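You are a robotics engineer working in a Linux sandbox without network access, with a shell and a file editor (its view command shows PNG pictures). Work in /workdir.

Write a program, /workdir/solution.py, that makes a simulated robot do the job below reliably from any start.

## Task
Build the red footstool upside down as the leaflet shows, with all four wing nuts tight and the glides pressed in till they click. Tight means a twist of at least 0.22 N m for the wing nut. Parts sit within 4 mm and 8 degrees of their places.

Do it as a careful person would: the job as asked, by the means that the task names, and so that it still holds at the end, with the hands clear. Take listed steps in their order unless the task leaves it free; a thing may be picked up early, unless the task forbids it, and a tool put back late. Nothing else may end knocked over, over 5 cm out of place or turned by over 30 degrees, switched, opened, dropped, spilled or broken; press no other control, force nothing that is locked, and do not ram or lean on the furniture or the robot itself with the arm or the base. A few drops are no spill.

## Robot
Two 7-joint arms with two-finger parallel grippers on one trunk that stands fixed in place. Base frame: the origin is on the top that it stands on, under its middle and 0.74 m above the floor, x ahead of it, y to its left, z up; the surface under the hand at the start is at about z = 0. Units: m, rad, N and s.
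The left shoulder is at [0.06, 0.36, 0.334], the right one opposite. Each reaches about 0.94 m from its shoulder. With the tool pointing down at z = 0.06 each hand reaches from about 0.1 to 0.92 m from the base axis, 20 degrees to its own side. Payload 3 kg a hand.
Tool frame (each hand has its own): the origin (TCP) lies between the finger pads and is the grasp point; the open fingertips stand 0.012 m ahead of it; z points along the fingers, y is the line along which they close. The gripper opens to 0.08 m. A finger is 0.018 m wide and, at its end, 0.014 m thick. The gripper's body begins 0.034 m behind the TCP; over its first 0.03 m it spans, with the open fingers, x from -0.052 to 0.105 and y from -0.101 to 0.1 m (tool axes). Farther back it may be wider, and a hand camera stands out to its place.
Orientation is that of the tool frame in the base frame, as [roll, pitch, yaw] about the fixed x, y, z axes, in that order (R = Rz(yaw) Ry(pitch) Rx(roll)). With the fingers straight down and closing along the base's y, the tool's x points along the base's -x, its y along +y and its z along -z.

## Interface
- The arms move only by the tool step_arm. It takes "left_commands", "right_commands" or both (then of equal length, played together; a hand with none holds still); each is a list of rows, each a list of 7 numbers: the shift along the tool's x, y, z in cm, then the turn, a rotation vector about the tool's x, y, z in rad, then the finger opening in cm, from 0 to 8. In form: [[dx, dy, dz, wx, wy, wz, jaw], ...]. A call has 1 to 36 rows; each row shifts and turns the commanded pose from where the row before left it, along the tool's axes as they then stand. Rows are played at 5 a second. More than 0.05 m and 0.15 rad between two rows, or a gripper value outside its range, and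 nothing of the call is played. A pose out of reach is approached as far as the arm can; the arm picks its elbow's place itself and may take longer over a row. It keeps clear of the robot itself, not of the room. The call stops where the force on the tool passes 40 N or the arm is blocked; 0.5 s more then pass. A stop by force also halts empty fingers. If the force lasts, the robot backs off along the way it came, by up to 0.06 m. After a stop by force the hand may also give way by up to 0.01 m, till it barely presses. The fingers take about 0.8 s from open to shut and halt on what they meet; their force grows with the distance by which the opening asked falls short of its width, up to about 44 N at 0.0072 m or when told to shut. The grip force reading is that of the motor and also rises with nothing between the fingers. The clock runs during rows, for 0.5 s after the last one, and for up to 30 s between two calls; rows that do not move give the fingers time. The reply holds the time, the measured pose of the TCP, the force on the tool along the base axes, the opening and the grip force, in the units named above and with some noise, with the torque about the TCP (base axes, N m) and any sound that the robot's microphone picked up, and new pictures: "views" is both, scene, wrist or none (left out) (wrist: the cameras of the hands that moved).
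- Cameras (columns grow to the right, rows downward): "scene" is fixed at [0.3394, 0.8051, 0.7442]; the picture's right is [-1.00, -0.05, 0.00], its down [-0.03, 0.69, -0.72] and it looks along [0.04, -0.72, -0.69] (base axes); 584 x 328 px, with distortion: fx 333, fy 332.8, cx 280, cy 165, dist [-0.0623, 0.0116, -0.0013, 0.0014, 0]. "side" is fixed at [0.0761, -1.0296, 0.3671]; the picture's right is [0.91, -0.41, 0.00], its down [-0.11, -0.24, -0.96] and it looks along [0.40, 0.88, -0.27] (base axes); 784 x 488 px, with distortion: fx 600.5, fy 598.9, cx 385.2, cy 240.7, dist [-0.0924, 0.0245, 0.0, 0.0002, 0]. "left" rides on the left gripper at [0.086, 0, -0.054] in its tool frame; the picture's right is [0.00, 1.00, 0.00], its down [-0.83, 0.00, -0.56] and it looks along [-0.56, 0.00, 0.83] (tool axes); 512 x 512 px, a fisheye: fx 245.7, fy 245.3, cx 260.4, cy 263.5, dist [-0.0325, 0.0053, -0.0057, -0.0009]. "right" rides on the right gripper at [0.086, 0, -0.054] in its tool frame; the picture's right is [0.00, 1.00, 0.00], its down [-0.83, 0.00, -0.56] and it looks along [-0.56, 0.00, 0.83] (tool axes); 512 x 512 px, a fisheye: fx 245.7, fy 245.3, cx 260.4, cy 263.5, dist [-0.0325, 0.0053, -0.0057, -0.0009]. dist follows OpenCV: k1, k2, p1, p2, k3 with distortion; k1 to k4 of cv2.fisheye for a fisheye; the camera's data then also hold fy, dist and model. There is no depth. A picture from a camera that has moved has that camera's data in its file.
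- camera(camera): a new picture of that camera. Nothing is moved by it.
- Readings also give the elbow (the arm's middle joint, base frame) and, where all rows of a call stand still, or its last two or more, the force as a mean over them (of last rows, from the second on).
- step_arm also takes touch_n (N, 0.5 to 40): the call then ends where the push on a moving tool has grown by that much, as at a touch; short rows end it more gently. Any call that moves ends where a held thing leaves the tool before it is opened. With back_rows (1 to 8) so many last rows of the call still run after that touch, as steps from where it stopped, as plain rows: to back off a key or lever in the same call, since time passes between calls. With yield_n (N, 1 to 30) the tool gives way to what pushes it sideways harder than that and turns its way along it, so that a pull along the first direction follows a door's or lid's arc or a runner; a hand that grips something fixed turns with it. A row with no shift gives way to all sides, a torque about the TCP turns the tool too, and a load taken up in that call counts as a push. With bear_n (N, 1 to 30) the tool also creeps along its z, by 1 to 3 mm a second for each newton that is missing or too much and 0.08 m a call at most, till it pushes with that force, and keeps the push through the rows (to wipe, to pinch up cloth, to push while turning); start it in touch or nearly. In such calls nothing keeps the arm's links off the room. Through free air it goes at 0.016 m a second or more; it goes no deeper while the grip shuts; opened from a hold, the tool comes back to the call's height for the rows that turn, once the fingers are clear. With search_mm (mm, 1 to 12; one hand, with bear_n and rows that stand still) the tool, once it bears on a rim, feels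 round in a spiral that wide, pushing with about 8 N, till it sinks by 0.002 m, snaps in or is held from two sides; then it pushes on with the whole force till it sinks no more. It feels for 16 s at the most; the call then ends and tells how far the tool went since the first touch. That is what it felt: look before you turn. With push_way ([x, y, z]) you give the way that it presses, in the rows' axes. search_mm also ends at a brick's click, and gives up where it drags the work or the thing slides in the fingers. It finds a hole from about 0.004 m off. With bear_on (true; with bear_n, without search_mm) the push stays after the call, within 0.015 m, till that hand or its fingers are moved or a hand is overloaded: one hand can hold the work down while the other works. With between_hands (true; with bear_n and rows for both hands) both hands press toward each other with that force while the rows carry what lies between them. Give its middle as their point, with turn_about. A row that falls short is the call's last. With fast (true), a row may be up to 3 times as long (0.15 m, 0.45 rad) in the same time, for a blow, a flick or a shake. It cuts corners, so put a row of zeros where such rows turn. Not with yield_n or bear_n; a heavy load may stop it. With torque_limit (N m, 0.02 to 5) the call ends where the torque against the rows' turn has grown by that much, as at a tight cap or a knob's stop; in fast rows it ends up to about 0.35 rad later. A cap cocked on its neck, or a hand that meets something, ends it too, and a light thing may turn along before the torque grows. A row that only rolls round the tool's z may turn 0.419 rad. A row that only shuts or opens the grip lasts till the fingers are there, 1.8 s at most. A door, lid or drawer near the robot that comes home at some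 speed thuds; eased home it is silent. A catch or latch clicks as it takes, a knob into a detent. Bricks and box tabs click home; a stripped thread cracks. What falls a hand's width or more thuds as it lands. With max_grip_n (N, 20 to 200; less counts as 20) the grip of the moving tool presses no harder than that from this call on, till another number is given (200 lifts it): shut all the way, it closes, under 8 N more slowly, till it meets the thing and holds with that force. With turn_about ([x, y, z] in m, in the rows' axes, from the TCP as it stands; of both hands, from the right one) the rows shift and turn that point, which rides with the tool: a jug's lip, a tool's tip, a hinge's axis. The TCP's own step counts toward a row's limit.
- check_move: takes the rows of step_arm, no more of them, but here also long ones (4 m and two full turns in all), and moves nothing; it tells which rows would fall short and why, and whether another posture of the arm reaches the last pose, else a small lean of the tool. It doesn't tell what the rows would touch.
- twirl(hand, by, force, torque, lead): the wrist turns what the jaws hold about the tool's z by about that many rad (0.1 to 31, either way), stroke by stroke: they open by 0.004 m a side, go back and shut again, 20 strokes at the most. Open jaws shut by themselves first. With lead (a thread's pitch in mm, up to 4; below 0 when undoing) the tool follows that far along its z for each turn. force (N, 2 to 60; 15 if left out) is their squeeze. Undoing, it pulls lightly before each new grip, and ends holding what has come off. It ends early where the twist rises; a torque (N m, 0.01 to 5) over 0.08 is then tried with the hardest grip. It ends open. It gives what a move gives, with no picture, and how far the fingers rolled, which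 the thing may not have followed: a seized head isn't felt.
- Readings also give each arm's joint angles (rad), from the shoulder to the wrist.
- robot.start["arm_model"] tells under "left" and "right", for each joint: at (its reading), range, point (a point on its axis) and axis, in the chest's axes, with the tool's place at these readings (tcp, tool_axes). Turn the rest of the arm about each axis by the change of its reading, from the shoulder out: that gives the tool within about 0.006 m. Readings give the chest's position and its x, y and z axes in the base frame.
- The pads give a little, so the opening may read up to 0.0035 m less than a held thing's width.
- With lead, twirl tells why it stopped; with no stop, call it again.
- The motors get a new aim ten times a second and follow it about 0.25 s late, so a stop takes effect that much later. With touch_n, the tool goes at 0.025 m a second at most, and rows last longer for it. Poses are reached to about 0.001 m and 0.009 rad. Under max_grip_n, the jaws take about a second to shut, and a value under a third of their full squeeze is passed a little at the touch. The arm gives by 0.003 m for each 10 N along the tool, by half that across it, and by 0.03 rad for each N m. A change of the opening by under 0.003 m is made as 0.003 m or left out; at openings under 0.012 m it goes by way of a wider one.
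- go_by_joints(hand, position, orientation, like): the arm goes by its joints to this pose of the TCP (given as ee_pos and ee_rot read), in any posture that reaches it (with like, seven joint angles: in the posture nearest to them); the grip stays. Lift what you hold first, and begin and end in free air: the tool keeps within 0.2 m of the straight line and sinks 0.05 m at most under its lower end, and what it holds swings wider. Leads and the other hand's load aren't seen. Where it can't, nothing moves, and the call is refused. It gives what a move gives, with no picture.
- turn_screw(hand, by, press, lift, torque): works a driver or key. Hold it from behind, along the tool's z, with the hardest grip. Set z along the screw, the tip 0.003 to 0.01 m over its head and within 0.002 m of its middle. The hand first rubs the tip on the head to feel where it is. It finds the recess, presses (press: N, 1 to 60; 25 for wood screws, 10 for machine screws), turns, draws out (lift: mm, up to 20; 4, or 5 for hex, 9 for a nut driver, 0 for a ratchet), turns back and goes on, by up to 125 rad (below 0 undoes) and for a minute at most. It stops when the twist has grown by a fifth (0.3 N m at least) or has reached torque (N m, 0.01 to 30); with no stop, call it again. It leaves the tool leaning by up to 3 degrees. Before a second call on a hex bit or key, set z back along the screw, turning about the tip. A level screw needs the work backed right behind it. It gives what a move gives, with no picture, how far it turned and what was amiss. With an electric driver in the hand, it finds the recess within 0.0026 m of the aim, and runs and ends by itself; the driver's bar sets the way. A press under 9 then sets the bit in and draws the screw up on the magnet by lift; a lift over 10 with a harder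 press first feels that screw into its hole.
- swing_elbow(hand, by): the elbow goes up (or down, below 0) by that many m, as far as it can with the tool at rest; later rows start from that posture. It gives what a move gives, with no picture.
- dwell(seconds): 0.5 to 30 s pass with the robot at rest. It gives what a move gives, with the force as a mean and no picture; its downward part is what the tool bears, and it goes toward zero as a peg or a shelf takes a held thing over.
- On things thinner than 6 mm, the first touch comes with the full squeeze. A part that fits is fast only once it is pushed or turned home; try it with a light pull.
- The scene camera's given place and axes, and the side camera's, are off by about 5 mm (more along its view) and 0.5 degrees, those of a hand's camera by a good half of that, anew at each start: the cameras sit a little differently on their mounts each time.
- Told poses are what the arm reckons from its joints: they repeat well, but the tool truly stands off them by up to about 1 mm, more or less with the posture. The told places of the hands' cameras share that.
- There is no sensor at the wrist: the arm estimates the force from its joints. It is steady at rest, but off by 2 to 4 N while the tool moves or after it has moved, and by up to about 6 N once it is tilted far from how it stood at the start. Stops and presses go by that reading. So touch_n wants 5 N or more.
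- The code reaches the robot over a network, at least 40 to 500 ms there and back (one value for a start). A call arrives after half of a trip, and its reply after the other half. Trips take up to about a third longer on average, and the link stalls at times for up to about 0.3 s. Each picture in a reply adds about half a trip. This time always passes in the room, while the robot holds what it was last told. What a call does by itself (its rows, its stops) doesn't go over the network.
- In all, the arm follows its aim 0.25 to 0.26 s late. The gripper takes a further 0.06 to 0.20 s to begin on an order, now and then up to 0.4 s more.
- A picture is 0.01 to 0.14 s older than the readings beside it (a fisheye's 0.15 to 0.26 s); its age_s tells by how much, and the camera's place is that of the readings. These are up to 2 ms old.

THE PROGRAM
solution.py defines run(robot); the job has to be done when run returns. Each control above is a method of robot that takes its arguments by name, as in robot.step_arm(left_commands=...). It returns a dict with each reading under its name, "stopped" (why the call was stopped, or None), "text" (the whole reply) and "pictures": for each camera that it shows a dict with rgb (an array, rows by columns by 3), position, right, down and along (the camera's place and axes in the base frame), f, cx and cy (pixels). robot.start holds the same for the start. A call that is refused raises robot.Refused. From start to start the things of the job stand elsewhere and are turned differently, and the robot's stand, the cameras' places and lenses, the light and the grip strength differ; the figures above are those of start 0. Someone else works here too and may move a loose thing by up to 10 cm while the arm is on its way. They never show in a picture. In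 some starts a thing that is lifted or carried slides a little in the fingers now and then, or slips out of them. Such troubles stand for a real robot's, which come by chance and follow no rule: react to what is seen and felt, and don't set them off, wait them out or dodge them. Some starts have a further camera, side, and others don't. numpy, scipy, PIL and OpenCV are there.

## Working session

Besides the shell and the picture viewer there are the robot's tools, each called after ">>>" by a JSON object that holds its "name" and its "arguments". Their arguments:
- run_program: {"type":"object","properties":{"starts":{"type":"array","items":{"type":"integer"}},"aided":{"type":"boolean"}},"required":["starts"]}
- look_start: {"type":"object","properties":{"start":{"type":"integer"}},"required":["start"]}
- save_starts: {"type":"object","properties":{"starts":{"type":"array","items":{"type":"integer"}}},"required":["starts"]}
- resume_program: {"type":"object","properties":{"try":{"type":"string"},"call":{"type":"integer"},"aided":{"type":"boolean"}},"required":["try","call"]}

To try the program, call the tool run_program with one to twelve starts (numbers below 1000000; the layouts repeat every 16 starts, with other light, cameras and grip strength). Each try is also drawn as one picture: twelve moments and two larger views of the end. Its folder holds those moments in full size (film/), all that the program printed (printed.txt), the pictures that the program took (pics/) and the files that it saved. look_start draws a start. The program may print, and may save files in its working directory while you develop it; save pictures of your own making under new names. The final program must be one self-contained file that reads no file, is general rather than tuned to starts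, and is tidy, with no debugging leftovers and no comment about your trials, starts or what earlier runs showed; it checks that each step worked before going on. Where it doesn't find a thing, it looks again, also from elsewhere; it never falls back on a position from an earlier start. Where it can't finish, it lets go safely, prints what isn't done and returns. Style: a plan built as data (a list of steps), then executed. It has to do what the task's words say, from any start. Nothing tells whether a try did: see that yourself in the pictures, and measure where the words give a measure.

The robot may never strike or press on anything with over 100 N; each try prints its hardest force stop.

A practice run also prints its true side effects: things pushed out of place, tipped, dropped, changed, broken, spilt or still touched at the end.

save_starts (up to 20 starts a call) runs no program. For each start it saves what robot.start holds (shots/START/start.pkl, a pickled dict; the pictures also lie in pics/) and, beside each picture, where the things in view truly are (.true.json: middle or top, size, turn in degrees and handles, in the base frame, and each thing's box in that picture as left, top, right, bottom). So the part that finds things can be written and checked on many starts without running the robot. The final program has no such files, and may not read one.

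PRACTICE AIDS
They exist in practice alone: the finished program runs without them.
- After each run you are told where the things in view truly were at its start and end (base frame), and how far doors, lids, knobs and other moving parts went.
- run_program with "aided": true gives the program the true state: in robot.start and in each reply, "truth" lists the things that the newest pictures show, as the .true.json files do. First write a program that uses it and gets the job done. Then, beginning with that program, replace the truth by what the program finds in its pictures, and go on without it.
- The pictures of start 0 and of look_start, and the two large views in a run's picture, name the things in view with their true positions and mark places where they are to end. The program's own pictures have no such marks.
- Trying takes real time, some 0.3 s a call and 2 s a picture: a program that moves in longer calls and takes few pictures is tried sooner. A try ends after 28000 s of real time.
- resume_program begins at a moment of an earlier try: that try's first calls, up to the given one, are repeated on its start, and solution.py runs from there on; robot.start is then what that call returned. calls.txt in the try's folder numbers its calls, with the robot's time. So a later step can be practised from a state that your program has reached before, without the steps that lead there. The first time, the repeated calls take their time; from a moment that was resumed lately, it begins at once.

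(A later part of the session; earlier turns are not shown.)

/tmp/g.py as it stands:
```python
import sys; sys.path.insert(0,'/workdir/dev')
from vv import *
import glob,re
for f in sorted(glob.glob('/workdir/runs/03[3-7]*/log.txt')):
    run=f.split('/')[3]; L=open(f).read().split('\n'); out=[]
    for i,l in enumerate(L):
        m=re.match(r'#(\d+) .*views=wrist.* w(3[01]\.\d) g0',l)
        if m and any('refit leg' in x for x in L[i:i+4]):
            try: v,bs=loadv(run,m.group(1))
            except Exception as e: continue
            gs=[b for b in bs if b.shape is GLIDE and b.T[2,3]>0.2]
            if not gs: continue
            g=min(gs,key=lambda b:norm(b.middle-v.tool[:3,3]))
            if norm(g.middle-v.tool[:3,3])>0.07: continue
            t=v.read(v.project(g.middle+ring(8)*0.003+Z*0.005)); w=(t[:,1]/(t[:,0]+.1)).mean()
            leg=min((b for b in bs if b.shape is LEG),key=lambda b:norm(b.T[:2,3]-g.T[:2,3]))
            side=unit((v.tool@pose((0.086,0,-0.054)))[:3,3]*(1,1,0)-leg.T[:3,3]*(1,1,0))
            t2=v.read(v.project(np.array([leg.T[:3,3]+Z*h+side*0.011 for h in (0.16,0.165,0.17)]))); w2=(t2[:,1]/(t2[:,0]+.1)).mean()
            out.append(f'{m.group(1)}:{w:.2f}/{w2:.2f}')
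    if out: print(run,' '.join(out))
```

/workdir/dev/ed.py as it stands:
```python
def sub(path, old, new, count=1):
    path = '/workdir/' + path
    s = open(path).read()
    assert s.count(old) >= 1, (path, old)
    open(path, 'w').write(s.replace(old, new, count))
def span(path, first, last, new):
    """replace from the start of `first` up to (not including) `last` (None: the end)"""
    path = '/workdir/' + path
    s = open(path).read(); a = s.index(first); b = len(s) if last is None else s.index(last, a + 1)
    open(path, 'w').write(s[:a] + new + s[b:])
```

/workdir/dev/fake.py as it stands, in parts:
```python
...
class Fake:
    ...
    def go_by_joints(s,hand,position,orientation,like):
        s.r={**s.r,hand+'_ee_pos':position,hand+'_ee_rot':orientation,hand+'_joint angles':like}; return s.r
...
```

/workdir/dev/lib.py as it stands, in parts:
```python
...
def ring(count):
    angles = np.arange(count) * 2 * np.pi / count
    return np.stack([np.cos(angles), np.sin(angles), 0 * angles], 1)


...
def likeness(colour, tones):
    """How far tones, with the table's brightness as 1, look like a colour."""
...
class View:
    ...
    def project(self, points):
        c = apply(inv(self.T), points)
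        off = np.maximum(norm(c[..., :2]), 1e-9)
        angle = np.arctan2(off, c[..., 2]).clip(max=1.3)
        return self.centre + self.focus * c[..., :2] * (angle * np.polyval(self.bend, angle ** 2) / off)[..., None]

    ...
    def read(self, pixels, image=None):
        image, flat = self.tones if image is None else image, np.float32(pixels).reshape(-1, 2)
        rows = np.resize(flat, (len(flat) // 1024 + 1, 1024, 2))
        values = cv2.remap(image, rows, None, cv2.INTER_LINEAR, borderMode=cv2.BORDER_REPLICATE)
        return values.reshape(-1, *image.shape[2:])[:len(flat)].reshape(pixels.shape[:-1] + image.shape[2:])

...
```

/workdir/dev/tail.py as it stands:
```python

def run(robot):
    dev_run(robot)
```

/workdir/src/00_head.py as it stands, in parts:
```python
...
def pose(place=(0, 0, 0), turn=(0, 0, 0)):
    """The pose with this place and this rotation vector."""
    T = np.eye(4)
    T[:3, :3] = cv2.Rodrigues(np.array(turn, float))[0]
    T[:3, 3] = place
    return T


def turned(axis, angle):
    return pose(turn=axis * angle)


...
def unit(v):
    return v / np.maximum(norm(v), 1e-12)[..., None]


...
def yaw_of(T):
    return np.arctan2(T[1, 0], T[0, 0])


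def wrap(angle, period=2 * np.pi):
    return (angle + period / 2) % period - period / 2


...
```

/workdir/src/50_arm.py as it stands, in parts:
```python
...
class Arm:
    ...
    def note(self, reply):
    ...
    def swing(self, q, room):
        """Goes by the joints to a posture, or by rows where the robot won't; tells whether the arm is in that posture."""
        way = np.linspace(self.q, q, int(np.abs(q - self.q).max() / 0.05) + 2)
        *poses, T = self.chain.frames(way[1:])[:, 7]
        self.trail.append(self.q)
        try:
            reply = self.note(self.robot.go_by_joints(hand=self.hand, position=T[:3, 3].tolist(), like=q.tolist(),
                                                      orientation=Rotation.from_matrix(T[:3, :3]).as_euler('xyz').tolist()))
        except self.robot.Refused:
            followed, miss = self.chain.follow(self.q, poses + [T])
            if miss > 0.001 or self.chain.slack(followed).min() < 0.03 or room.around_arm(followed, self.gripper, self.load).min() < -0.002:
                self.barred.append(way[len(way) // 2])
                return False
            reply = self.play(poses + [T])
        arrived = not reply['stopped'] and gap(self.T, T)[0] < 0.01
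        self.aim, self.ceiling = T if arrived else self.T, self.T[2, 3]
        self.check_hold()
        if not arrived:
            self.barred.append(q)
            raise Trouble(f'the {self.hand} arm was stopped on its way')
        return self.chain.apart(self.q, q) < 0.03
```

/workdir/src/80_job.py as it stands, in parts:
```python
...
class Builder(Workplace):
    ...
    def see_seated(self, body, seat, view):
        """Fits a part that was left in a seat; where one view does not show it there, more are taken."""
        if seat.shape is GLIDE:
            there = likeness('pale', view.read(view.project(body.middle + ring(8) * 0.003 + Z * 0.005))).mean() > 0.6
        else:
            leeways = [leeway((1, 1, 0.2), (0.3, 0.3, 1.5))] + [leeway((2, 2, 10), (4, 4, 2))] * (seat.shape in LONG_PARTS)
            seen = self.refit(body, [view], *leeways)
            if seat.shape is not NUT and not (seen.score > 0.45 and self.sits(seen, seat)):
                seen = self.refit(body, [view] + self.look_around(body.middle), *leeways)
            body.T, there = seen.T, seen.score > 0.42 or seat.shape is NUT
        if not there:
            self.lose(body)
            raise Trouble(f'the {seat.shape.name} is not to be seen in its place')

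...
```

```bash
cd /workdir; cat > /tmp/e.py <<'EOF'
from ed import *
J='src/80_job.py'
sub(J, """            there = likeness('pale', view.read(view.project(body.middle + ring(8) * 0.003 + Z * 0.005))).mean() > 0.6
""", """            near_side = body.middle + unit((view.T[:3, 3] - body.middle) * (1, 1, 0)) * 0.007 + Z * 0.0055
            there = likeness('pale', view.read(view.project(near_side + ring(8) * 0.003))).mean() > 0.6
""")
sub('src/00_head.py', """def wrap(angle""", '''def euler(T):
    """Roll, pitch and yaw."""
    R = turned(Z, -yaw_of(T)) @ T
    return np.array([np.arctan2(-R[1, 2], R[1, 1]), np.arctan2(-R[2, 0], R[0, 0]), yaw_of(T)])


def wrap(angle''')
sub('src/50_arm.py', """            reply = self.note(self.robot.go_by_joints(hand=self.hand, position=T[:3, 3].tolist(), like=q.tolist(),
                                                      orientation=Rotation.from_matrix(T[:3, :3]).as_euler('xyz').tolist()))
""", """            reply = self.note(self.robot.go_by_joints(hand=self.hand, position=T[:3, 3].tolist(), orientation=euler(T).tolist(),
                                                      like=q.tolist()))
""")
EOF
cd dev; PYTHONPATH=. python3 /tmp/e.py; cd ..; ./build.sh dev/tail.py; cd dev; export OMP_NUM_THREADS=1
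sed -i 's/g.middle+ring(8)\*0.003+Z\*0.005/g.middle+unit((v.T[:3,3]-g.middle)*(1,1,0))*0.007+ring(8)*0.003+Z*0.0055/' /tmp/g.py; python3 /tmp/g.py | tail -5
python3 - <<'EOF'
from dv import *
r=np.random.default_rng(0); worst=0
for k in range(3000):
    T=pose(turn=r.normal(size=3)*2) if k%2 else turned(Z,r.uniform(-3,3))@turned(Y,np.pi/2*r.choice([-1,1])+r.normal()*1e-9*(k%4))@turned(X,r.uniform(-3,3))
    worst=max(worst,np.abs(Rotation.from_euler('xyz',euler(T)).as_matrix()-T[:3,:3]).max())
print(worst)
EOF
```

```text
036_start51 939:0.10/0.63 959:0.14/0.74 980:0.10/0.73 1006:0.10/0.67
037_start70 929:0.05/0.71 950:0.12/0.66 991:0.19/0.71 1012:0.09/0.80
037_start72 1011:0.06/0.62 1035:0.07/0.76 1073:0.04/0.66 1098:0.13/0.70
037_start74 900:0.05/0.59 922:0.06/0.68 943:0.07/0.60 969:0.13/0.75
037_start95 962:0.06/0.71 989:0.05/0.69 1011:0.10/0.74 1040:0.16/0.66
1.6653345369377348e-15
```

>>> {"name": "run_program", "arguments": {"starts": [108,99,97,105,109,107]}}

```text
start 108: the program ran to its end; ended at 251 s after 89 calls; force stops 5, the hardest at 50 N; side effects: none; picture: runs/038_start108/film.png
truly, at the start (base frame, m): padded footstool top middle [0.309, 0.074, 0.069], turned -85.0 degrees; turned leg middle [0.489, 0.183, 0.089], turned -38.0 degrees; turned leg middle [0.139, 0.116, 0.089], turned -174.0 degrees; turned leg middle [0.438, 0.163, 0.02], turned -4.0 degrees; turned leg middle [0.571, 0.365, 0.089], turned 8.0 degrees; long rail middle [0.359, -0.298, 0.024], turned -91.0 degrees; long rail middle [0.456, -0.307, 0.024], turned 56.0 degrees; notched rail middle [0.405, -0.124, 0.024], turned 169.0 degrees; notched rail middle [0.308, -0.238, 0.024], turned -89.0 degrees; long cleat middle [0.255, -0.223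, 0.006], turned -90.0 degrees; short cleat middle [0.01, -0.22, 0.006], turned -42.0 degrees; wing nut middle [0.477, 0.484, 0.01], turned 60.0 degrees; wing nut middle [0.341, 0.527, 0.01], turned -155.0 degrees; wing nut middle [0.397, 0.494, 0.01], turned -107.0 degrees; wing nut middle [0.18, 0.387, 0.01], turned -114.0 degrees; floor glide middle [0.251, 0.584, 0.011], turned -63.0 degrees
truly, at the end (base frame, m): padded footstool top middle [0.309, 0.074, 0.069], turned -85.0 degrees; turned leg middle [0.601, -0.39, 0.089], turned 0.0 degrees; turned leg middle [0.139, 0.116, 0.089], turned -174.0 degrees; turned leg middle [0.438, 0.163, 0.02], turned -4.0 degrees; turned leg middle [0.571, 0.365, 0.089], turned 8.0 degrees; long rail middle [0.359, -0.298, 0.024], turned -91.0 degrees; long rail middle [0.456, -0.307, 0.024], turned 56.0 degrees; notched rail middle [0.405, -0.124, 0.024], turned 169.0 degrees; notched rail middle [0.308, -0.238, 0.024], turned -89.0 degrees; long cleat middle [0.255, -0.223, 0.006], turned -90.0 degrees; short cleat middle [-0.016, -0.159, 0.006], turned -42.0 degrees; wing nut middle [0.477, 0.484, 0.01], turned 60.0 degrees; wing nut middle [0.341, 0.527, 0.01], turned -155.0 degrees; wing nut middle [0.397, 0.494, 0.01], turned -107.0 degrees; wing nut middle [0.18, 0.387, 0.01], turned -114.0 degrees; floor glide middle [0.251, 0.584, 0.011], turned -63.0 degrees
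move parts that would get shut in: the right arm finds no free path
move parts that would get shut in: the right arm was stopped on its way
move parts that would get shut in: the right arm was stopped on its way
move parts that would get shut in: the right arm was stopped on its way
move parts that would get shut in: the right arm was stopped on its way
move parts that would get shut in: the right arm was stopped on its way
move parts that would get shut in: the short cleat is not where it was
CRASH    ~~^^^^^^^^^^^^^^^^^^^^
  File "solution.py", line 2655, in _best
    if not goals[0].seat: SAY(f'-- {"rake" if goals[0].slide is not None else "aside"} {self.shape.name}: {m and describe(m)} ({time.process_time() - t:.1f}s)', *((m.goal.site.slide / MM, 'result', m.goal.site.result[:3, 3] / MM) if m and goals[0].slide is not None else ()))
                                                                                                                                                                    ~~~~~~~~~~~~~~~~~~^~~~
TypeError: unsupported operand type(s) for /: 'NoneType' and 'float'

start 99: the program ran to its end; ended at 2701 s after 1087 calls; force stops 0; side effects: wstool glide2 is still touched; picture: runs/038_start99/film.png
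truly, at the start (base frame, m): padded footstool top middle [0.341, -0.062, 0.069], turned -90.0 degrees; turned leg middle [0.196, 0.444, 0.089], turned 127.0 degrees; turned leg middle [0.175, -0.012, 0.089], turned 87.0 degrees; turned leg middle [0.497, 0.015, 0.02], turned 91.0 degrees; turned leg middle [0.543, 0.233, 0.089], turned 6.0 degrees; long rail middle [0.338, -0.493, 0.024], turned 13.0 degrees; long rail middle [0.49, -0.376, 0.024], turned -111.0 degrees; notched rail middle [0.365, -0.59, 0.024], turned -163.0 degrees; notched rail middle [0.598, -0.337, 0.024], turned 69.0 degrees; long cleat middle [0.255, -0.431, 0.006], turned 1.0 degrees; short cleat middle [0.05, -0.215, 0.006], turned -14.0 degrees; wing nut middle [0.074, 0.229, 0.01], turned -5.0 degrees; wing nut middle [0.343, 0.375, 0.01], turned -156.0 degrees; wing nut middle [0.188, 0.107, 0.01], turned 121.0 degrees; wing nut middle [0.213, 0.228, 0.01], turned 130.0 degrees; floor glide middle [0.46, 0.325, 0.011], turned 18.0 degrees
truly, at the end (base frame, m): padded footstool top middle [0.341, -0.06, 0.069], turned -91.0 degrees; turned leg middle [0.263, -0.169, 0.144], turned -1.0 degrees; turned leg middle [0.418, 0.049, 0.144], turned 178.0 degrees; turned leg middle [0.268, 0.052, 0.144], turned -91.0 degrees; turned leg middle [0.413, -0.172, 0.144], turned 89.0 degrees; long rail middle [0.266, -0.059, 0.092], turned 89.0 degrees; long rail middle [0.416, -0.062, 0.092], turned 89.0 degrees; notched rail middle [0.339, -0.169, 0.092], turned 179.0 degrees; notched rail middle [0.343, 0.051, 0.092], turned 179.0 degrees; long cleat middle [0.341, -0.059, 0.11], turned 89.0 degrees; short cleat middle [0.34, -0.059, 0.122], turned -1.0 degrees; wing nut middle [0.34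, -0.118, 0.126], turned 103.0 degrees; wing nut middle [0.301, -0.059, 0.138], turned -173.0 degrees; wing nut middle [0.381, -0.061, 0.138], turned -176.0 degrees; wing nut middle [0.343, -0.002, 0.126], turned -156.0 degrees; floor glide middle [0.268, 0.052, 0.235], turned 79.0 degrees
set the legs into the sockets, slots inward: the leg slipped out of the fingers
slide the long rails into the slots: the long rail slipped out of the fingers
ABORTED in set the glides into the legs

start 97: the program ran to its end; ended at 2047 s after 952 calls; force stops 0; side effects: none; picture: runs/038_start97/film.png
truly, at the start (base frame, m): padded footstool top middle [0.336, -0.069, 0.069], turned -86.0 degrees; turned leg middle [0.165, 0.142, 0.089], turned -153.0 degrees; turned leg middle [0.505, -0.143, 0.089], turned -34.0 degrees; turned leg middle [0.194, 0.373, 0.089], turned 68.0 degrees; turned leg middle [0.381, 0.087, 0.081], turned 0.0 degrees; long rail middle [0.439, -0.333, 0.024], turned -89.0 degrees; long rail middle [0.651, -0.301, 0.024], turned 176.0 degrees; notched rail middle [0.646, -0.392, 0.024], turned -145.0 degrees; notched rail middle [0.496, -0.489, 0.024], turned 107.0 degrees; long cleat middle [0.323, -0.37, 0.006], turned -71.0 degrees; short cleat middle [0.195, -0.311, 0.006], turned 52.0 degrees; wing nut middle [0.528, 0.045, 0.01], turned -96.0 degrees; wing nut middle [0.526, 0.322, 0.01], turned 165.0 degrees; wing nut middle [0.084, 0.148, 0.01], turned 104.0 degrees; wing nut middle [0.22, 0.201, 0.01], turned -165.0 degrees; floor glide middle [0.153, -0.002, 0.011], turned 40.0 degrees
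truly, at the end (base frame, m): padded footstool top middle [0.334, -0.065, 0.069], turned -89.0 degrees; turned leg middle [0.256, 0.043, 0.144], turned -88.0 degrees; turned leg middle [0.26, -0.177, 0.144], turned 1.0 degrees; turned leg middle [0.41, -0.174, 0.144], turned 91.0 degrees; turned leg middle [0.407, 0.046, 0.144], turned 179.0 degrees; long rail middle [0.258, -0.067, 0.092], turned -89.0 degrees; long rail middle [0.409, -0.064, 0.092], turned 91.0 degrees; notched rail middle [0.336, -0.175, 0.092], turned 1.0 degrees; notched rail middle [0.332, 0.046, 0.092], turned -179.0 degrees; long cleat middle [0.334, -0.065, 0.11], turned -89.0 degrees; short cleat middle [0.334, -0.065, 0.122], turned 1.0 degrees; wing nut middle [0.335, -0.123, 0.126], turned 134.0 degrees; wing nut middle [0.294, -0.066, 0.138], turned 180.0 degrees; wing nut middle [0.333, -0.007, 0.126], turned -106.0 degrees; wing nut middle [0.374, -0.064, 0.138], turned -78.0 degrees; floor glide middle [0.41, -0.174, 0.233], turned 17.0 degrees
start the wing nuts on the studs: the wing nut is not where it was
DONE 448

start 105: the program ran to its end; ended at 2024 s after 886 calls; force stops 0; side effects: none; picture: runs/038_start105/film.png
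truly, at the start (base frame, m): padded footstool top middle [0.381, -0.161, 0.069], turned -87.0 degrees; turned leg middle [0.389, 0.149, 0.096], turned 90.0 degrees; turned leg middle [0.198, -0.119, 0.089], turned 173.0 degrees; turned leg middle [0.555, -0.153, 0.089], turned 100.0 degrees; turned leg middle [0.159, 0.119, 0.089], turned -147.0 degrees; long rail middle [0.247, -0.539, 0.024], turned -11.0 degrees; long rail middle [0.482, -0.433, 0.024], turned -106.0 degrees; notched rail middle [0.372, -0.437, 0.024], turned -102.0 degrees; notched rail middle [0.452, -0.645, 0.024], turned 141.0 degrees; long cleat middle [0.214, -0.441, 0.006], turned -1.0 degrees; short cleat middle [0.12, -0.181, 0.006], turned 79.0 degrees; wing nut middle [0.148, -0.057, 0.01], turned -31.0 degrees; wing nut middle [0.224, -0.017, 0.01], turned -159.0 degrees; wing nut middle [0.45, 0.257, 0.01], turned -57.0 degrees; wing nut middle [0.186, 0.21, 0.01], turned -39.0 degrees; floor glide middle [0.106, 0.21, 0.011], turned -166.0 degrees
truly, at the end (base frame, m): padded footstool top middle [0.379, -0.161, 0.069], turned -88.0 degrees; turned leg middle [0.299, -0.055, 0.144], turned -88.0 degrees; turned leg middle [0.308, -0.274, 0.144], turned 3.0 degrees; turned leg middle [0.457, -0.268, 0.144], turned 92.0 degrees; turned leg middle [0.449, -0.048, 0.144], turned -178.0 degrees; long rail middle [0.303, -0.164, 0.092], turned 92.0 degrees; long rail middle [0.453, -0.157, 0.092], turned -88.0 degrees; notched rail middle [0.383, -0.271, 0.092], turned 2.0 degrees; notched rail middle [0.374, -0.051, 0.092], turned -178.0 degrees; long cleat middle [0.378, -0.161, 0.11], turned 92.0 degrees; short cleat middle [0.379, -0.162, 0.122], turned -178.0 degrees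; wing nut middle [0.377, -0.103, 0.126], turned 73.0 degrees; wing nut middle [0.381, -0.219, 0.126], turned -45.0 degrees; wing nut middle [0.339, -0.163, 0.138], turned 140.0 degrees; wing nut middle [0.419, -0.16, 0.138], turned -125.0 degrees; floor glide middle [0.308, -0.274, 0.233], turned -74.0 degrees
DONE 429

start 109: the program ran to its end; ended at 1825 s after 861 calls; force stops 0; side effects: none; picture: runs/038_start109/film.png
truly, at the start (base frame, m): padded footstool top middle [0.358, -0.149, 0.069], turned -92.0 degrees; turned leg middle [0.151, -0.189, 0.089], turned -51.0 degrees; turned leg middle [0.32, 0.327, 0.089], turned 145.0 degrees; turned leg middle [0.562, 0.156, 0.089], turned -174.0 degrees; turned leg middle [0.534, 0.242, 0.089], turned 168.0 degrees; long rail middle [0.445, -0.451, 0.024], turned -80.0 degrees; long rail middle [0.515, -0.502, 0.024], turned 92.0 degrees; notched rail middle [0.384, -0.404, 0.024], turned -96.0 degrees; notched rail middle [0.339, -0.687, 0.024], turned -143.0 degrees; long cleat middle [0.291, -0.602, 0.006], turned 0.0 degrees; short cleat middle [0.184, -0.456, 0.006], turned -36.0 degrees; wing nut middle [0.522, -0.064, 0.01], turned -167.0 degrees; wing nut middle [0.024, 0.143, 0.01], turned -29.0 degrees; wing nut middle [0.278, 0.265, 0.01], turned -152.0 degrees; wing nut middle [0.395, 0.233, 0.01], turned 56.0 degrees; floor glide middle [0.115, -0.092, 0.011], turned 138.0 degrees
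truly, at the end (base frame, m): padded footstool top middle [0.354, -0.149, 0.069], turned -92.0 degrees; turned leg middle [0.274, -0.256, 0.144], turned -2.0 degrees; turned leg middle [0.283, -0.037, 0.144], turned -93.0 degrees; turned leg middle [0.433, -0.043, 0.144], turned 177.0 degrees; turned leg middle [0.423, -0.263, 0.144], turned 88.0 degrees; long rail middle [0.278, -0.147, 0.092], turned 88.0 degrees; long rail middle [0.429, -0.153, 0.092], turned -92.0 degrees; notched rail middle [0.349, -0.26, 0.092], turned 178.0 degrees; notched rail middle [0.358, -0.039, 0.092], turned 178.0 degrees; long cleat middle [0.353, -0.149, 0.11], turned 88.0 degrees; short cleat middle [0.355, -0.149, 0.122], turned -2.0 degrees; wing nut middle [0.351, -0.207, 0.126], turned 156.0 degrees; wing nut middle [0.314, -0.147, 0.138], turned 18.0 degrees; wing nut middle [0.356, -0.091, 0.126], turned 39.0 degrees; wing nut middle [0.394, -0.151, 0.138], turned -43.0 degrees; floor glide middle [0.283, -0.037, 0.233], turned -20.0 degrees
start the wing nuts on the studs: the wing nut is not where it was
DONE 394

start 107: the program ran to its end; ended at 2087 s after 1011 calls; force stops 0; side effects: none; picture: runs/038_start107/film.png
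truly, at the start (base frame, m): padded footstool top middle [0.364, 0.016, 0.069], turned -90.0 degrees; turned leg middle [0.088, 0.201, 0.089], turned -160.0 degrees; turned leg middle [0.522, 0.178, 0.089], turned -85.0 degrees; turned leg middle [0.209, 0.08, 0.089], turned -92.0 degrees; turned leg middle [0.409, 0.447, 0.089], turned 115.0 degrees; long rail middle [0.397, -0.263, 0.024], turned -110.0 degrees; long rail middle [0.566, -0.281, 0.024], turned 164.0 degrees; notched rail middle [0.097, -0.155, 0.024], turned 102.0 degrees; notched rail middle [0.406, -0.418, 0.024], turned 4.0 degrees; long cleat middle [0.311, -0.298, 0.006], turned -88.0 degrees; short cleat middle [0.191, -0.163, 0.006], turned -109.0 degrees; wing nut middle [0.443, 0.195, 0.01], turned -9.0 degrees; wing nut middle [0.179, 0.296, 0.01], turned 34.0 degrees; wing nut middle [0.227, 0.38, 0.01], turned 167.0 degrees; floor glide middle [0.289, 0.463, 0.011], turned 146.0 degrees; floor glide middle [0.161, 0.238, 0.011], turned -90.0 degrees
truly, at the end (base frame, m): padded footstool top middle [0.366, 0.009, 0.069], turned -91.0 degrees; turned leg middle [0.293, 0.12, 0.144], turned -91.0 degrees; turned leg middle [0.29, -0.099, 0.144], turned -1.0 degrees; turned leg middle [0.44, -0.102, 0.144], turned 88.0 degrees; turned leg middle [0.444, 0.119, 0.144], turned 179.0 degrees; long rail middle [0.442, 0.009, 0.092], turned 89.0 degrees; long rail middle [0.291, 0.011, 0.092], turned -91.0 degrees; notched rail middle [0.365, -0.101, 0.092], turned -1.0 degrees; notched rail middle [0.367, 0.119, 0.092], turned 179.0 degrees; long cleat middle [0.367, 0.009, 0.11], turned 89.0 degrees; short cleat middle [0.366, 0.01, 0.122], turned 0.0 degrees; wing nut middle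 [0.406, 0.009, 0.138], turned -126.0 degrees; wing nut middle [0.326, 0.01, 0.138], turned 22.0 degrees; wing nut middle [0.365, -0.049, 0.126], turned -166.0 degrees; wing nut middle [0.367, 0.067, 0.126], turned -67.0 degrees; floor glide middle [0.444, 0.119, 0.233], turned 49.0 degrees
slide the long rails into the slots: the right hand met something
DONE 430
```

```bash
cd /workdir; sed -n '/^#3[0-9] /,$p' runs/038_start108/log.txt | cut -c1-190 | grep -vE "^  (refit|top|found|cal)" | head -110; grep -n "result" dev/*.py | head -5
```

```text
#30 t89.0 r go_by_j  p [317.9  95.  319.7] F [-0.7  0.1 -0.3] M [0.06 0.06 0.05] w80.1 g0.2  
#31 t90.0 r step_ar right=2 views=wrist p [318.1  95.1 319.6] F [-0.7  0.1 -0.4] M [0.06 0.06 0.05] w80.1 g0.0  
#32 t92.0 r go_by_j  p [406.5 163.7 239.9] F [-2.   0.8  2.7] M [-0.03  0.02  0.02] w80.1 g0.1  
#33 t93.1 r step_ar right=2 views=wrist p [406.6 164.2 240.1] F [-0.9 -0.3  1.4] M [0.12 0.05 0.03] w80.1 g0.0  
  slots sure 0.14 turned 0 bias 0.1 at [438.23 164.02  19.32]
== saved s0_1 at call 33, cpu 32 t93 mem 366
-- loosen leg [438.23 164.02  19.32]
-- aside leg: None (0.2s)
!! TROUBLE the leg cannot be set aside < make_room <lambda> _loosen loosen put_aside
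-- aside leg: r0.5 x0 z152 p-0 w24 from [489. 184.  -0.] SPOT tilt0 to [ 600. -390.    0.] (0.2s)
#34 t96.0 r step_ar right=1 p [406.6 164.2 240. ] F [-0.9 -0.3  1.4] M [0.13 0.04 0.03] w40.0 g0.2  
#35 t98.9 r go_by_j  p [489.  183.9 232.6] F [-1.   1.1  2.4] M [-0.15 -0.14 -0.26] w40.0 g0.0  
#36 t100.0 r step_ar right=2 views=wrist p [488.9 183.9 232.7] F [-0.9  1.   2.4] M [-0.14 -0.13 -0.27] w40.0 g0.1  
  slots sure 0.50 turned 0 bias 0.5 at [489.01 183.07  88.95]
#37 t103.1 r step_ar right=11 touch=10.000000135790343 p [488.9 182.9 181.8] F [ 0.5 -0.3  2. ] M [0.07 0.03 0.13] w40.0 g0.1  
#38 t104.2 r step_ar right=2 views=wrist p [488.9 182.9 182.1] F [ 0.5 -0.3  2. ] M [0.07 0.04 0.13] w40.0 g0.1  
  slots sure 0.50 turned 0 bias 0.5 at [489.06 183.56  88.97]
#39 t106.3 r step_ar right=6 touch=10.00000042274224 p [488.6 183.2 152.6] F [-1.6  0.9  0.9] M [-0.07 -0.12  0.14] w40.0 g0.0  
#40 t107.5 r step_ar right=1 p [488.6 183.2 152.7] F [-1.8  1.3  0.9] M [-0.09 -0.08  0.15] w23.5 g29.0  
#41 t109.4 r step_ar right=6 p [488.8 183.1 232.9] F [-0.8  0.7 -0.5] M [-0.03  0.01  0.17] w23.5 g28.5  
#42 t110.5 r step_ar right=2 views=wrist p [488.8 183.2 232.7] F [-0.8  0.7 -0.4] M [-0.02  0.01  0.16] w23.5 g29.7  
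  held leg score 0.72 at [488.9  183.22  80.47] yaw -37.3 tilt 0.3 moved [0.5  0.26 0.24] [ 0.38  0.05 -0.03]
#43 t114.4 r go_by_j  p [567.3 -80.1 306.8] F [-1.   0.5 -1.2] M [-0.06  0.03  0.11] w23.5 g28.7  
#44 t116.6 r go_by_j  p [ 599.9 -390.   232.7] F [-1.2  2.3  1.4] M [-0.22 -0.21  0.16] w23.5 g28.8  
#45 t118.4 r step_ar right=2 views=wrist p [ 600.  -390.3  233.1] F [-2.3  1.9  0.2] M [-0.23 -0.23  0.04] w23.5 g29.0  
  held leg score 0.84 at [ 600.64 -390.11   80.92] yaw -0.3 tilt 0.3 moved [-0.21 -0.4  -0.06] [-0.11  0.05  0.14]
#46 t122.3 r step_ar right=15 touch=10.00009055751484 p [ 600.  -389.5  159.8] F [0.  0.9 1.2] M [-0.09 -0.02  0.13] w23.5 g29.5  
#47 t124.6 r step_ar right=9 touch=6 p [ 600.1 -389.8  152.7] F [-1.8  1.5  2.7] M [-0.26 -0.16  0.13] w23.5 g29.2 stopped in row 8 (right hand): TOUCH 
#48 t126.3 r step_ar right=1 p [ 600.1 -389.8  152.6] F [-2.1  1.2  2.1] M [-0.21 -0.19  0.13] w32.5 g0.0  
#49 t128.0 r step_ar right=5 p [ 599.4 -390.2  232.6] F [-1.7  0.7  0.9] M [-0.25 -0.17 -0.03] w32.5 g0.0  
#50 t129.1 r step_ar right=2 views=wrist p [ 599.5 -390.1  232.4] F [-1.7  0.7  1. ] M [-0.25 -0.17 -0.03] w32.5 g0.0  
  slots sure 0.50 turned 0 bias 0.5 at [ 600.43 -389.46   89.  ]
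-- loosen leg [438.23 164.02  19.32]
-- aside leg: None (0.2s)
!! TROUBLE the leg cannot be set aside < make_room <lambda> _loosen loosen put_aside
-- rake long rail: None (6.1s)
-- rake long cleat: None (0.5s)
-- rake short cleat: r14.2 x-32 z16 p50 w24 d4 from [  10. -220.    0.] SPOT tilt90 to [416. 247.  83.] (2.8s) [74.92 -4.56  0.  ] result [517.81 232.44  26.6 ]
#51 t142.3 r step_ar right=1 p [ 599.5 -390.1  232.4] F [-1.6  0.8  1. ] M [-0.26 -0.17 -0.03] w40.3 g0.0  
!! TROUBLE the right arm finds no free path < rake carry take travel follow_path
-- review [ 599.5 -390.1  232.4]
  OTHER POSTURE [-0.04  0.33 -0.11  1.69  0.03  1.13 -2.69] [-0.05  0.38 -0.12  1.59  0.05  1.18 -2.8 ]
#52 t159.4 r go_by_j  p [ 703.7 -447.4  306.9] F [-6.5  3.2  1.6] M [-0.28 -0.3  -0.05] w40.3 g0.1 stopped (right hand): the force on the tool passed its limit at 40 N (the readings are from
!! TROUBLE the right arm was stopped on its way < look_from travel follow_path <genexpr> swing
-- review [ 703.7 -447.4  306.9]
  OTHER POSTURE [-0.07  0.32 -0.07  1.73 -0.    1.07 -2.71] [-0.52  0.63  0.57  1.64 -0.44  1.21 -2.99]
#53 t160.9 r go_by_j  p [ 703.  -448.6  298.3] F [-0.3  1.2  0.6] M [ 0.03  0.05 -0.05] w40.3 g0.1 stopped (right hand): the force on the tool passed its limit at 40 N (the readings are from
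!! TROUBLE the right arm was stopped on its way < look_from travel follow_path <genexpr> swing
-- review [ 703.  -448.6  298.3]
  OTHER POSTURE [-0.07  0.33 -0.07  1.73  0.    1.07 -2.71] [ 0.64  0.76 -1.03  1.6   0.7   1.19 -3.16]
#54 t162.4 r go_by_j  p [ 702.2 -448.4  295.4] F [-0.3  1.8  0.6] M [-0.3  -0.09 -0.01] w40.3 g0.1 stopped (right hand): the force on the tool passed its limit at 40 N (the readings are from
!! TROUBLE the right arm was stopped on its way < look_from travel follow_path <genexpr> swing
-- review [ 702.2 -448.4  295.4]
#55 t165.7 r go_by_j  p [ 686.5 -475.5  240.5] F [-0.6  0.5  0.9] M [-0.07 -0.03  0.14] w40.3 g0.0  
#56 t166.7 r step_ar right=2 views=wrist p [ 686.5 -475.5  240.5] F [-0.5  0.5  0.8] M [-0.08 -0.04  0.13] w40.3 g0.1  
#57 t168.8 r go_by_j  p [ 693.3 -502.4  263.6] F [-2.2  0.3  0.1] M [ 0.04 -0.09 -0.1 ] w40.3 g0.1 stopped (right hand): the force on the tool passed its limit at 44 N (the readings are from
!! TROUBLE the right arm was stopped on its way < look_from travel follow_path <genexpr> swing
-- review [ 693.3 -502.4  263.6]
#58 t172.3 r go_by_j  p [ 667.2 -487.3  293. ] F [1.4 1.3 0.8] M [0.04 0.17 0.04] w40.3 g0.1  
#59 t173.4 r go_by_j  p [ 666.1 -486.6  240.3] F [-1.3  0.7  1.7] M [-0.03 -0.12  0.01] w40.3 g0.0  
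#60 t174.5 r step_ar right=2 views=wrist p [ 665.9 -486.5  240.1] F [-0.4  0.2  1.7] M [0.   0.   0.04] w40.3 g0.1  
#61 t175.9 r go_by_j  p [ 651.9 -490.1  283.5] F [0.9 2.2 2.1] M [-0.15  0.15  0.11] w40.3 g0.0  
#62 t177.7 r go_by_j  p [ 554.8 -502.6  320.3] F [-0.2  0.3  1.8] M [0.19 0.05 0.22] w40.3 g0.1  
#63 t178.7 r step_ar right=2 views=wrist p [ 555.  -502.5  320.2] F [-0.2  0.3  1.7] M [0.19 0.05 0.22] w40.3 g0.0  
#64 t182.1 r go_by_j  p [ 634.5 -423.7  224.7] F [-1.8  1.   2. ] M [-0.23 -0.33  0.05] w40.3 g0.0  
#65 t184.0 r go_by_j  p [ 668.9 -414.1  174.3] F [-2.3  0.9  2.4] M [ 0.06 -0.2   0.07] w40.3 g0.1  
  OTHER POSTURE [-0.92  0.85  1.08  1.71 -0.9   1.38 -2.73] [-1.15  1.15  1.46  1.58 -1.15  1.46 -3.28]
#66 t185.3 r go_by_j  p [ 672.6 -429.1  172.8] F [-1.5  1.6  2.2] M [-0.15 -0.15  0.18] w40.3 g0.1 stopped (right hand): the force on the tool passed its limit at 50 N (the readings are from
!! TROUBLE the right arm was stopped on its way < look_from travel follow_path <genexpr> swing
-- review [ 672.6 -429.1  172.8]
#67 t188.2 r go_by_j  p [ 688.2 -456.8  240. ] F [-0.3  1.5  1. ] M [-0.34  0.16 -0.01] w40.3 g0.1  
#68 t189.2 r step_ar right=2 views=wrist p [ 688.3 -456.6  240. ] F [-0.4  1.7  1.2] M [-0.35  0.16  0.  ] w40.3 g0.1  
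#69 t190.8 r go_by_j  p [ 672.5 -567.7  320.1] F [0.1 1.3 0.6] M [-0.22  0.26 -0.05] w40.3 g0.0  
#70 t191.9 r step_ar right=2 views=wrist p [ 672.6 -567.6  320.2] F [0.2 1.4 1.4] M [-0.22  0.3  -0.04] w40.3 g0.1  
#71 t194.5 r go_by_j  p [ 669.7 -416.4  262. ] F [-0.9  2.   1.3] M [-0.23 -0.28 -0.06] w40.3 g0.2  
#72 t196.9 r go_by_j  p [ 645.4 -444.7  240.3] F [-0.2  1.1  0.4] M [-0.19 -0.03  0.03] w40.3 g0.0  
#73 t198.0 r step_ar right=2 views=wrist p [ 645.4 -444.8  240. ] F [-1.3  1.3  0.4] M [-0.2  -0.12 -0.01] w40.3 g0.1  
  hints []
-- loosen leg [438.23 164.02  19.32]
-- aside leg: None (0.2s)
!! TROUBLE the leg cannot be set aside < make_room <lambda> _loosen loosen put_aside
-- rake long rail: None (5.2s)
-- rake long cleat: None (0.6s)
-- rake short cleat: r14.4 x-65 z16 p40 w24 d4 from [  10. -220.    0.] SPOT tilt90 to [416. 247.  83.] (2.3s) [74.92 -4.56  0.  ] result [517.81 232.44  26.6 ]
#74 t219.4 r go_by_j  p [383.2 -79.7 287.6] F [0.3 0.4 0.9] M [0.01 0.1  0.17] w40.3 g0.1  
#75 t221.6 r go_by_j  p [ 75.5 -95.3 273.4] F [1.5 2.8 3.6] M [-0.14  0.12 -0.07] w40.3 g0.1  
#76 t223.1 r go_by_j  p [ -39.5 -171.   274.8] F [0.3 2.1 2.4] M [-0.05  0.27  0.08] w40.3 g0.0  
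#77 t224.8 r go_by_j  p [  -0.2 -222.8  184.1] F [1.4 2.8 4.6] M [ 0.23  0.23 -0.3 ] w40.3 g0.0  
#78 t226.5 r go_by_j  p [ -38.8 -177.4   81.2] F [1.2 3.4 3.6] M [ 0.01  0.19 -0.1 ] w40.3 g0.0  
#79 t227.6 r step_ar right=2 views=wrist p [ -38.8 -177.5   81.3] F [1.3 3.4 3.6] M [ 0.01  0.19 -0.09] w40.3 g0.0  
#80 t230.0 r step_ar right=8 touch=11.637572691028755 p [ -38.6 -176.9   46.2] F [0.6 2.9 4.3] M [ 0.06  0.18 -0.03] w40.3 g0.0  
#81 t231.1 r step_ar right=2 views=wrist p [ -38.7 -177.    46.3] F [0.6 3.  4.2] M [ 0.05  0.18 -0.03] w40.3 g0.0  
!! TROUBLE the short cleat is not where it was < loosen rake carry take see
#82 t232.8 r step_ar right=3 p [ -38.7 -177.5   81.2] F [0.9 3.6 2.7] M [ 0.04  0.33 -0.23] w40.3 g0.0  
-- review [ -38.7 -177.    46.3]
#83 t236.4 r go_by_j  p [-158.1 -246.   319.8] F [-0.5  1.3  1.4] M [-0.09  0.11 -0.08] w40.3 g0.0  
#84 t237.5 r step_ar right=2 views=wrist p [-158.1 -245.9  319.7] F [-0.2  1.5  1.9] M [-0.11  0.16 -0.07] w40.3 g0.0  
#85 t239.4 r go_by_j  p [-176.9 -176.5  320.1] F [-1.7 -0.5  1.7] M [-0.01 -0.24  0.06] w40.3 g0.1  
#86 t240.5 r step_ar right=2 views=wrist p [-176.8 -176.6  320.2] F [-2.4 -0.1  2. ] M [-0.02 -0.32  0.  ] w40.3 g0.0  
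#87 t247.4 r go_by_j  p [ -10.2 -115.4  402.2] F [-2.7 -0.2  1.5] M [-0.06 -0.09  0.15] w40.3 g0.0  
#88 t249.8 r go_by_j  p [  81.7 -107.5  320.3] F [-2.4  0.   1.4] M [ 0.   -0.3  -0.05] w40.3 g0.0  
#89 t250.8 r step_ar right=2 views=wrist p [  81.5 -107.5  320.4] F [-2.5 -0.1  1.3] M [ 0.   -0.31 -0.04] w40.3 g0.1  
  hints []
-- loosen leg [438.23 164.02  19.32]
-- aside leg: None (0.3s)
!! TROUBLE the leg cannot be set aside < make_room <lambda> _loosen loosen put_aside
-- rake long rail: None (6.2s)
-- rake long cleat: None (0.6s)
-- rake short cleat: None (3.4s)
Traceback (most recent call last):
dev/harness.py:81:    if not goals[0].seat: SAY(f'-- {"rake" if goals[0].slide is not None else "aside"} {self.shape.name}: {m and describe(m)} ({time.process_time() - t:.1f}s)', *((m.goal.site.slide / MM, 'result', m.goal.site.result[:3, 3] / MM) if m and goals[0].slide is not None else ()))
dev/lib.py:1497:    result: np.ndarray = None  # and leaves it in this pose
dev/lib.py:1925:        for (cost, way, aside, behind, length, result), quarter in itertools.product(self.pushes, range(0, 360, 90)):
dev/lib.py:1934:                yield Site(T, 0.07, 0.004, cost + 150 * max(0, 0.014 - width), slide=slide, pushed=self.part, result=result)
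dev/lib.py:2127:            site.pushed.T = site.result
```

```bash
cd /workdir/dev; ls ../runs/038_start108/ ../runs/038_start108/film | head -60 | tr '\n' ' '; python3 vv.py 038_start108 1.0 0 50 56 63 70 73 45
```

```text
../runs/038_start108/: calls.txt film film.png log.txt pics printed.txt s0_1.pkl solution.py v11.pkl v13.pkl v18.pkl v20.pkl v22.pkl v24.pkl v26.pkl v29.pkl v31.pkl v33.pkl v36.pkl v38.pkl v42.pkl v45.pkl v5.pkl v50.pkl v56.pkl v60.pkl v63.pkl v68.pkl v7.pkl v70.pkl v73.pkl v79.pkl v81.pkl v84.pkl v86.pkl v89.pkl v9.pkl  ../runs/038_start108/film: 00_0s.png 01_11s.png 02_26s.png 03_44s.png 04_82s.png 05_96s.png 06_109s.png 07_125s.png 08_159s.png 09_188s.png 10_231s.png 11_251s.png 
```

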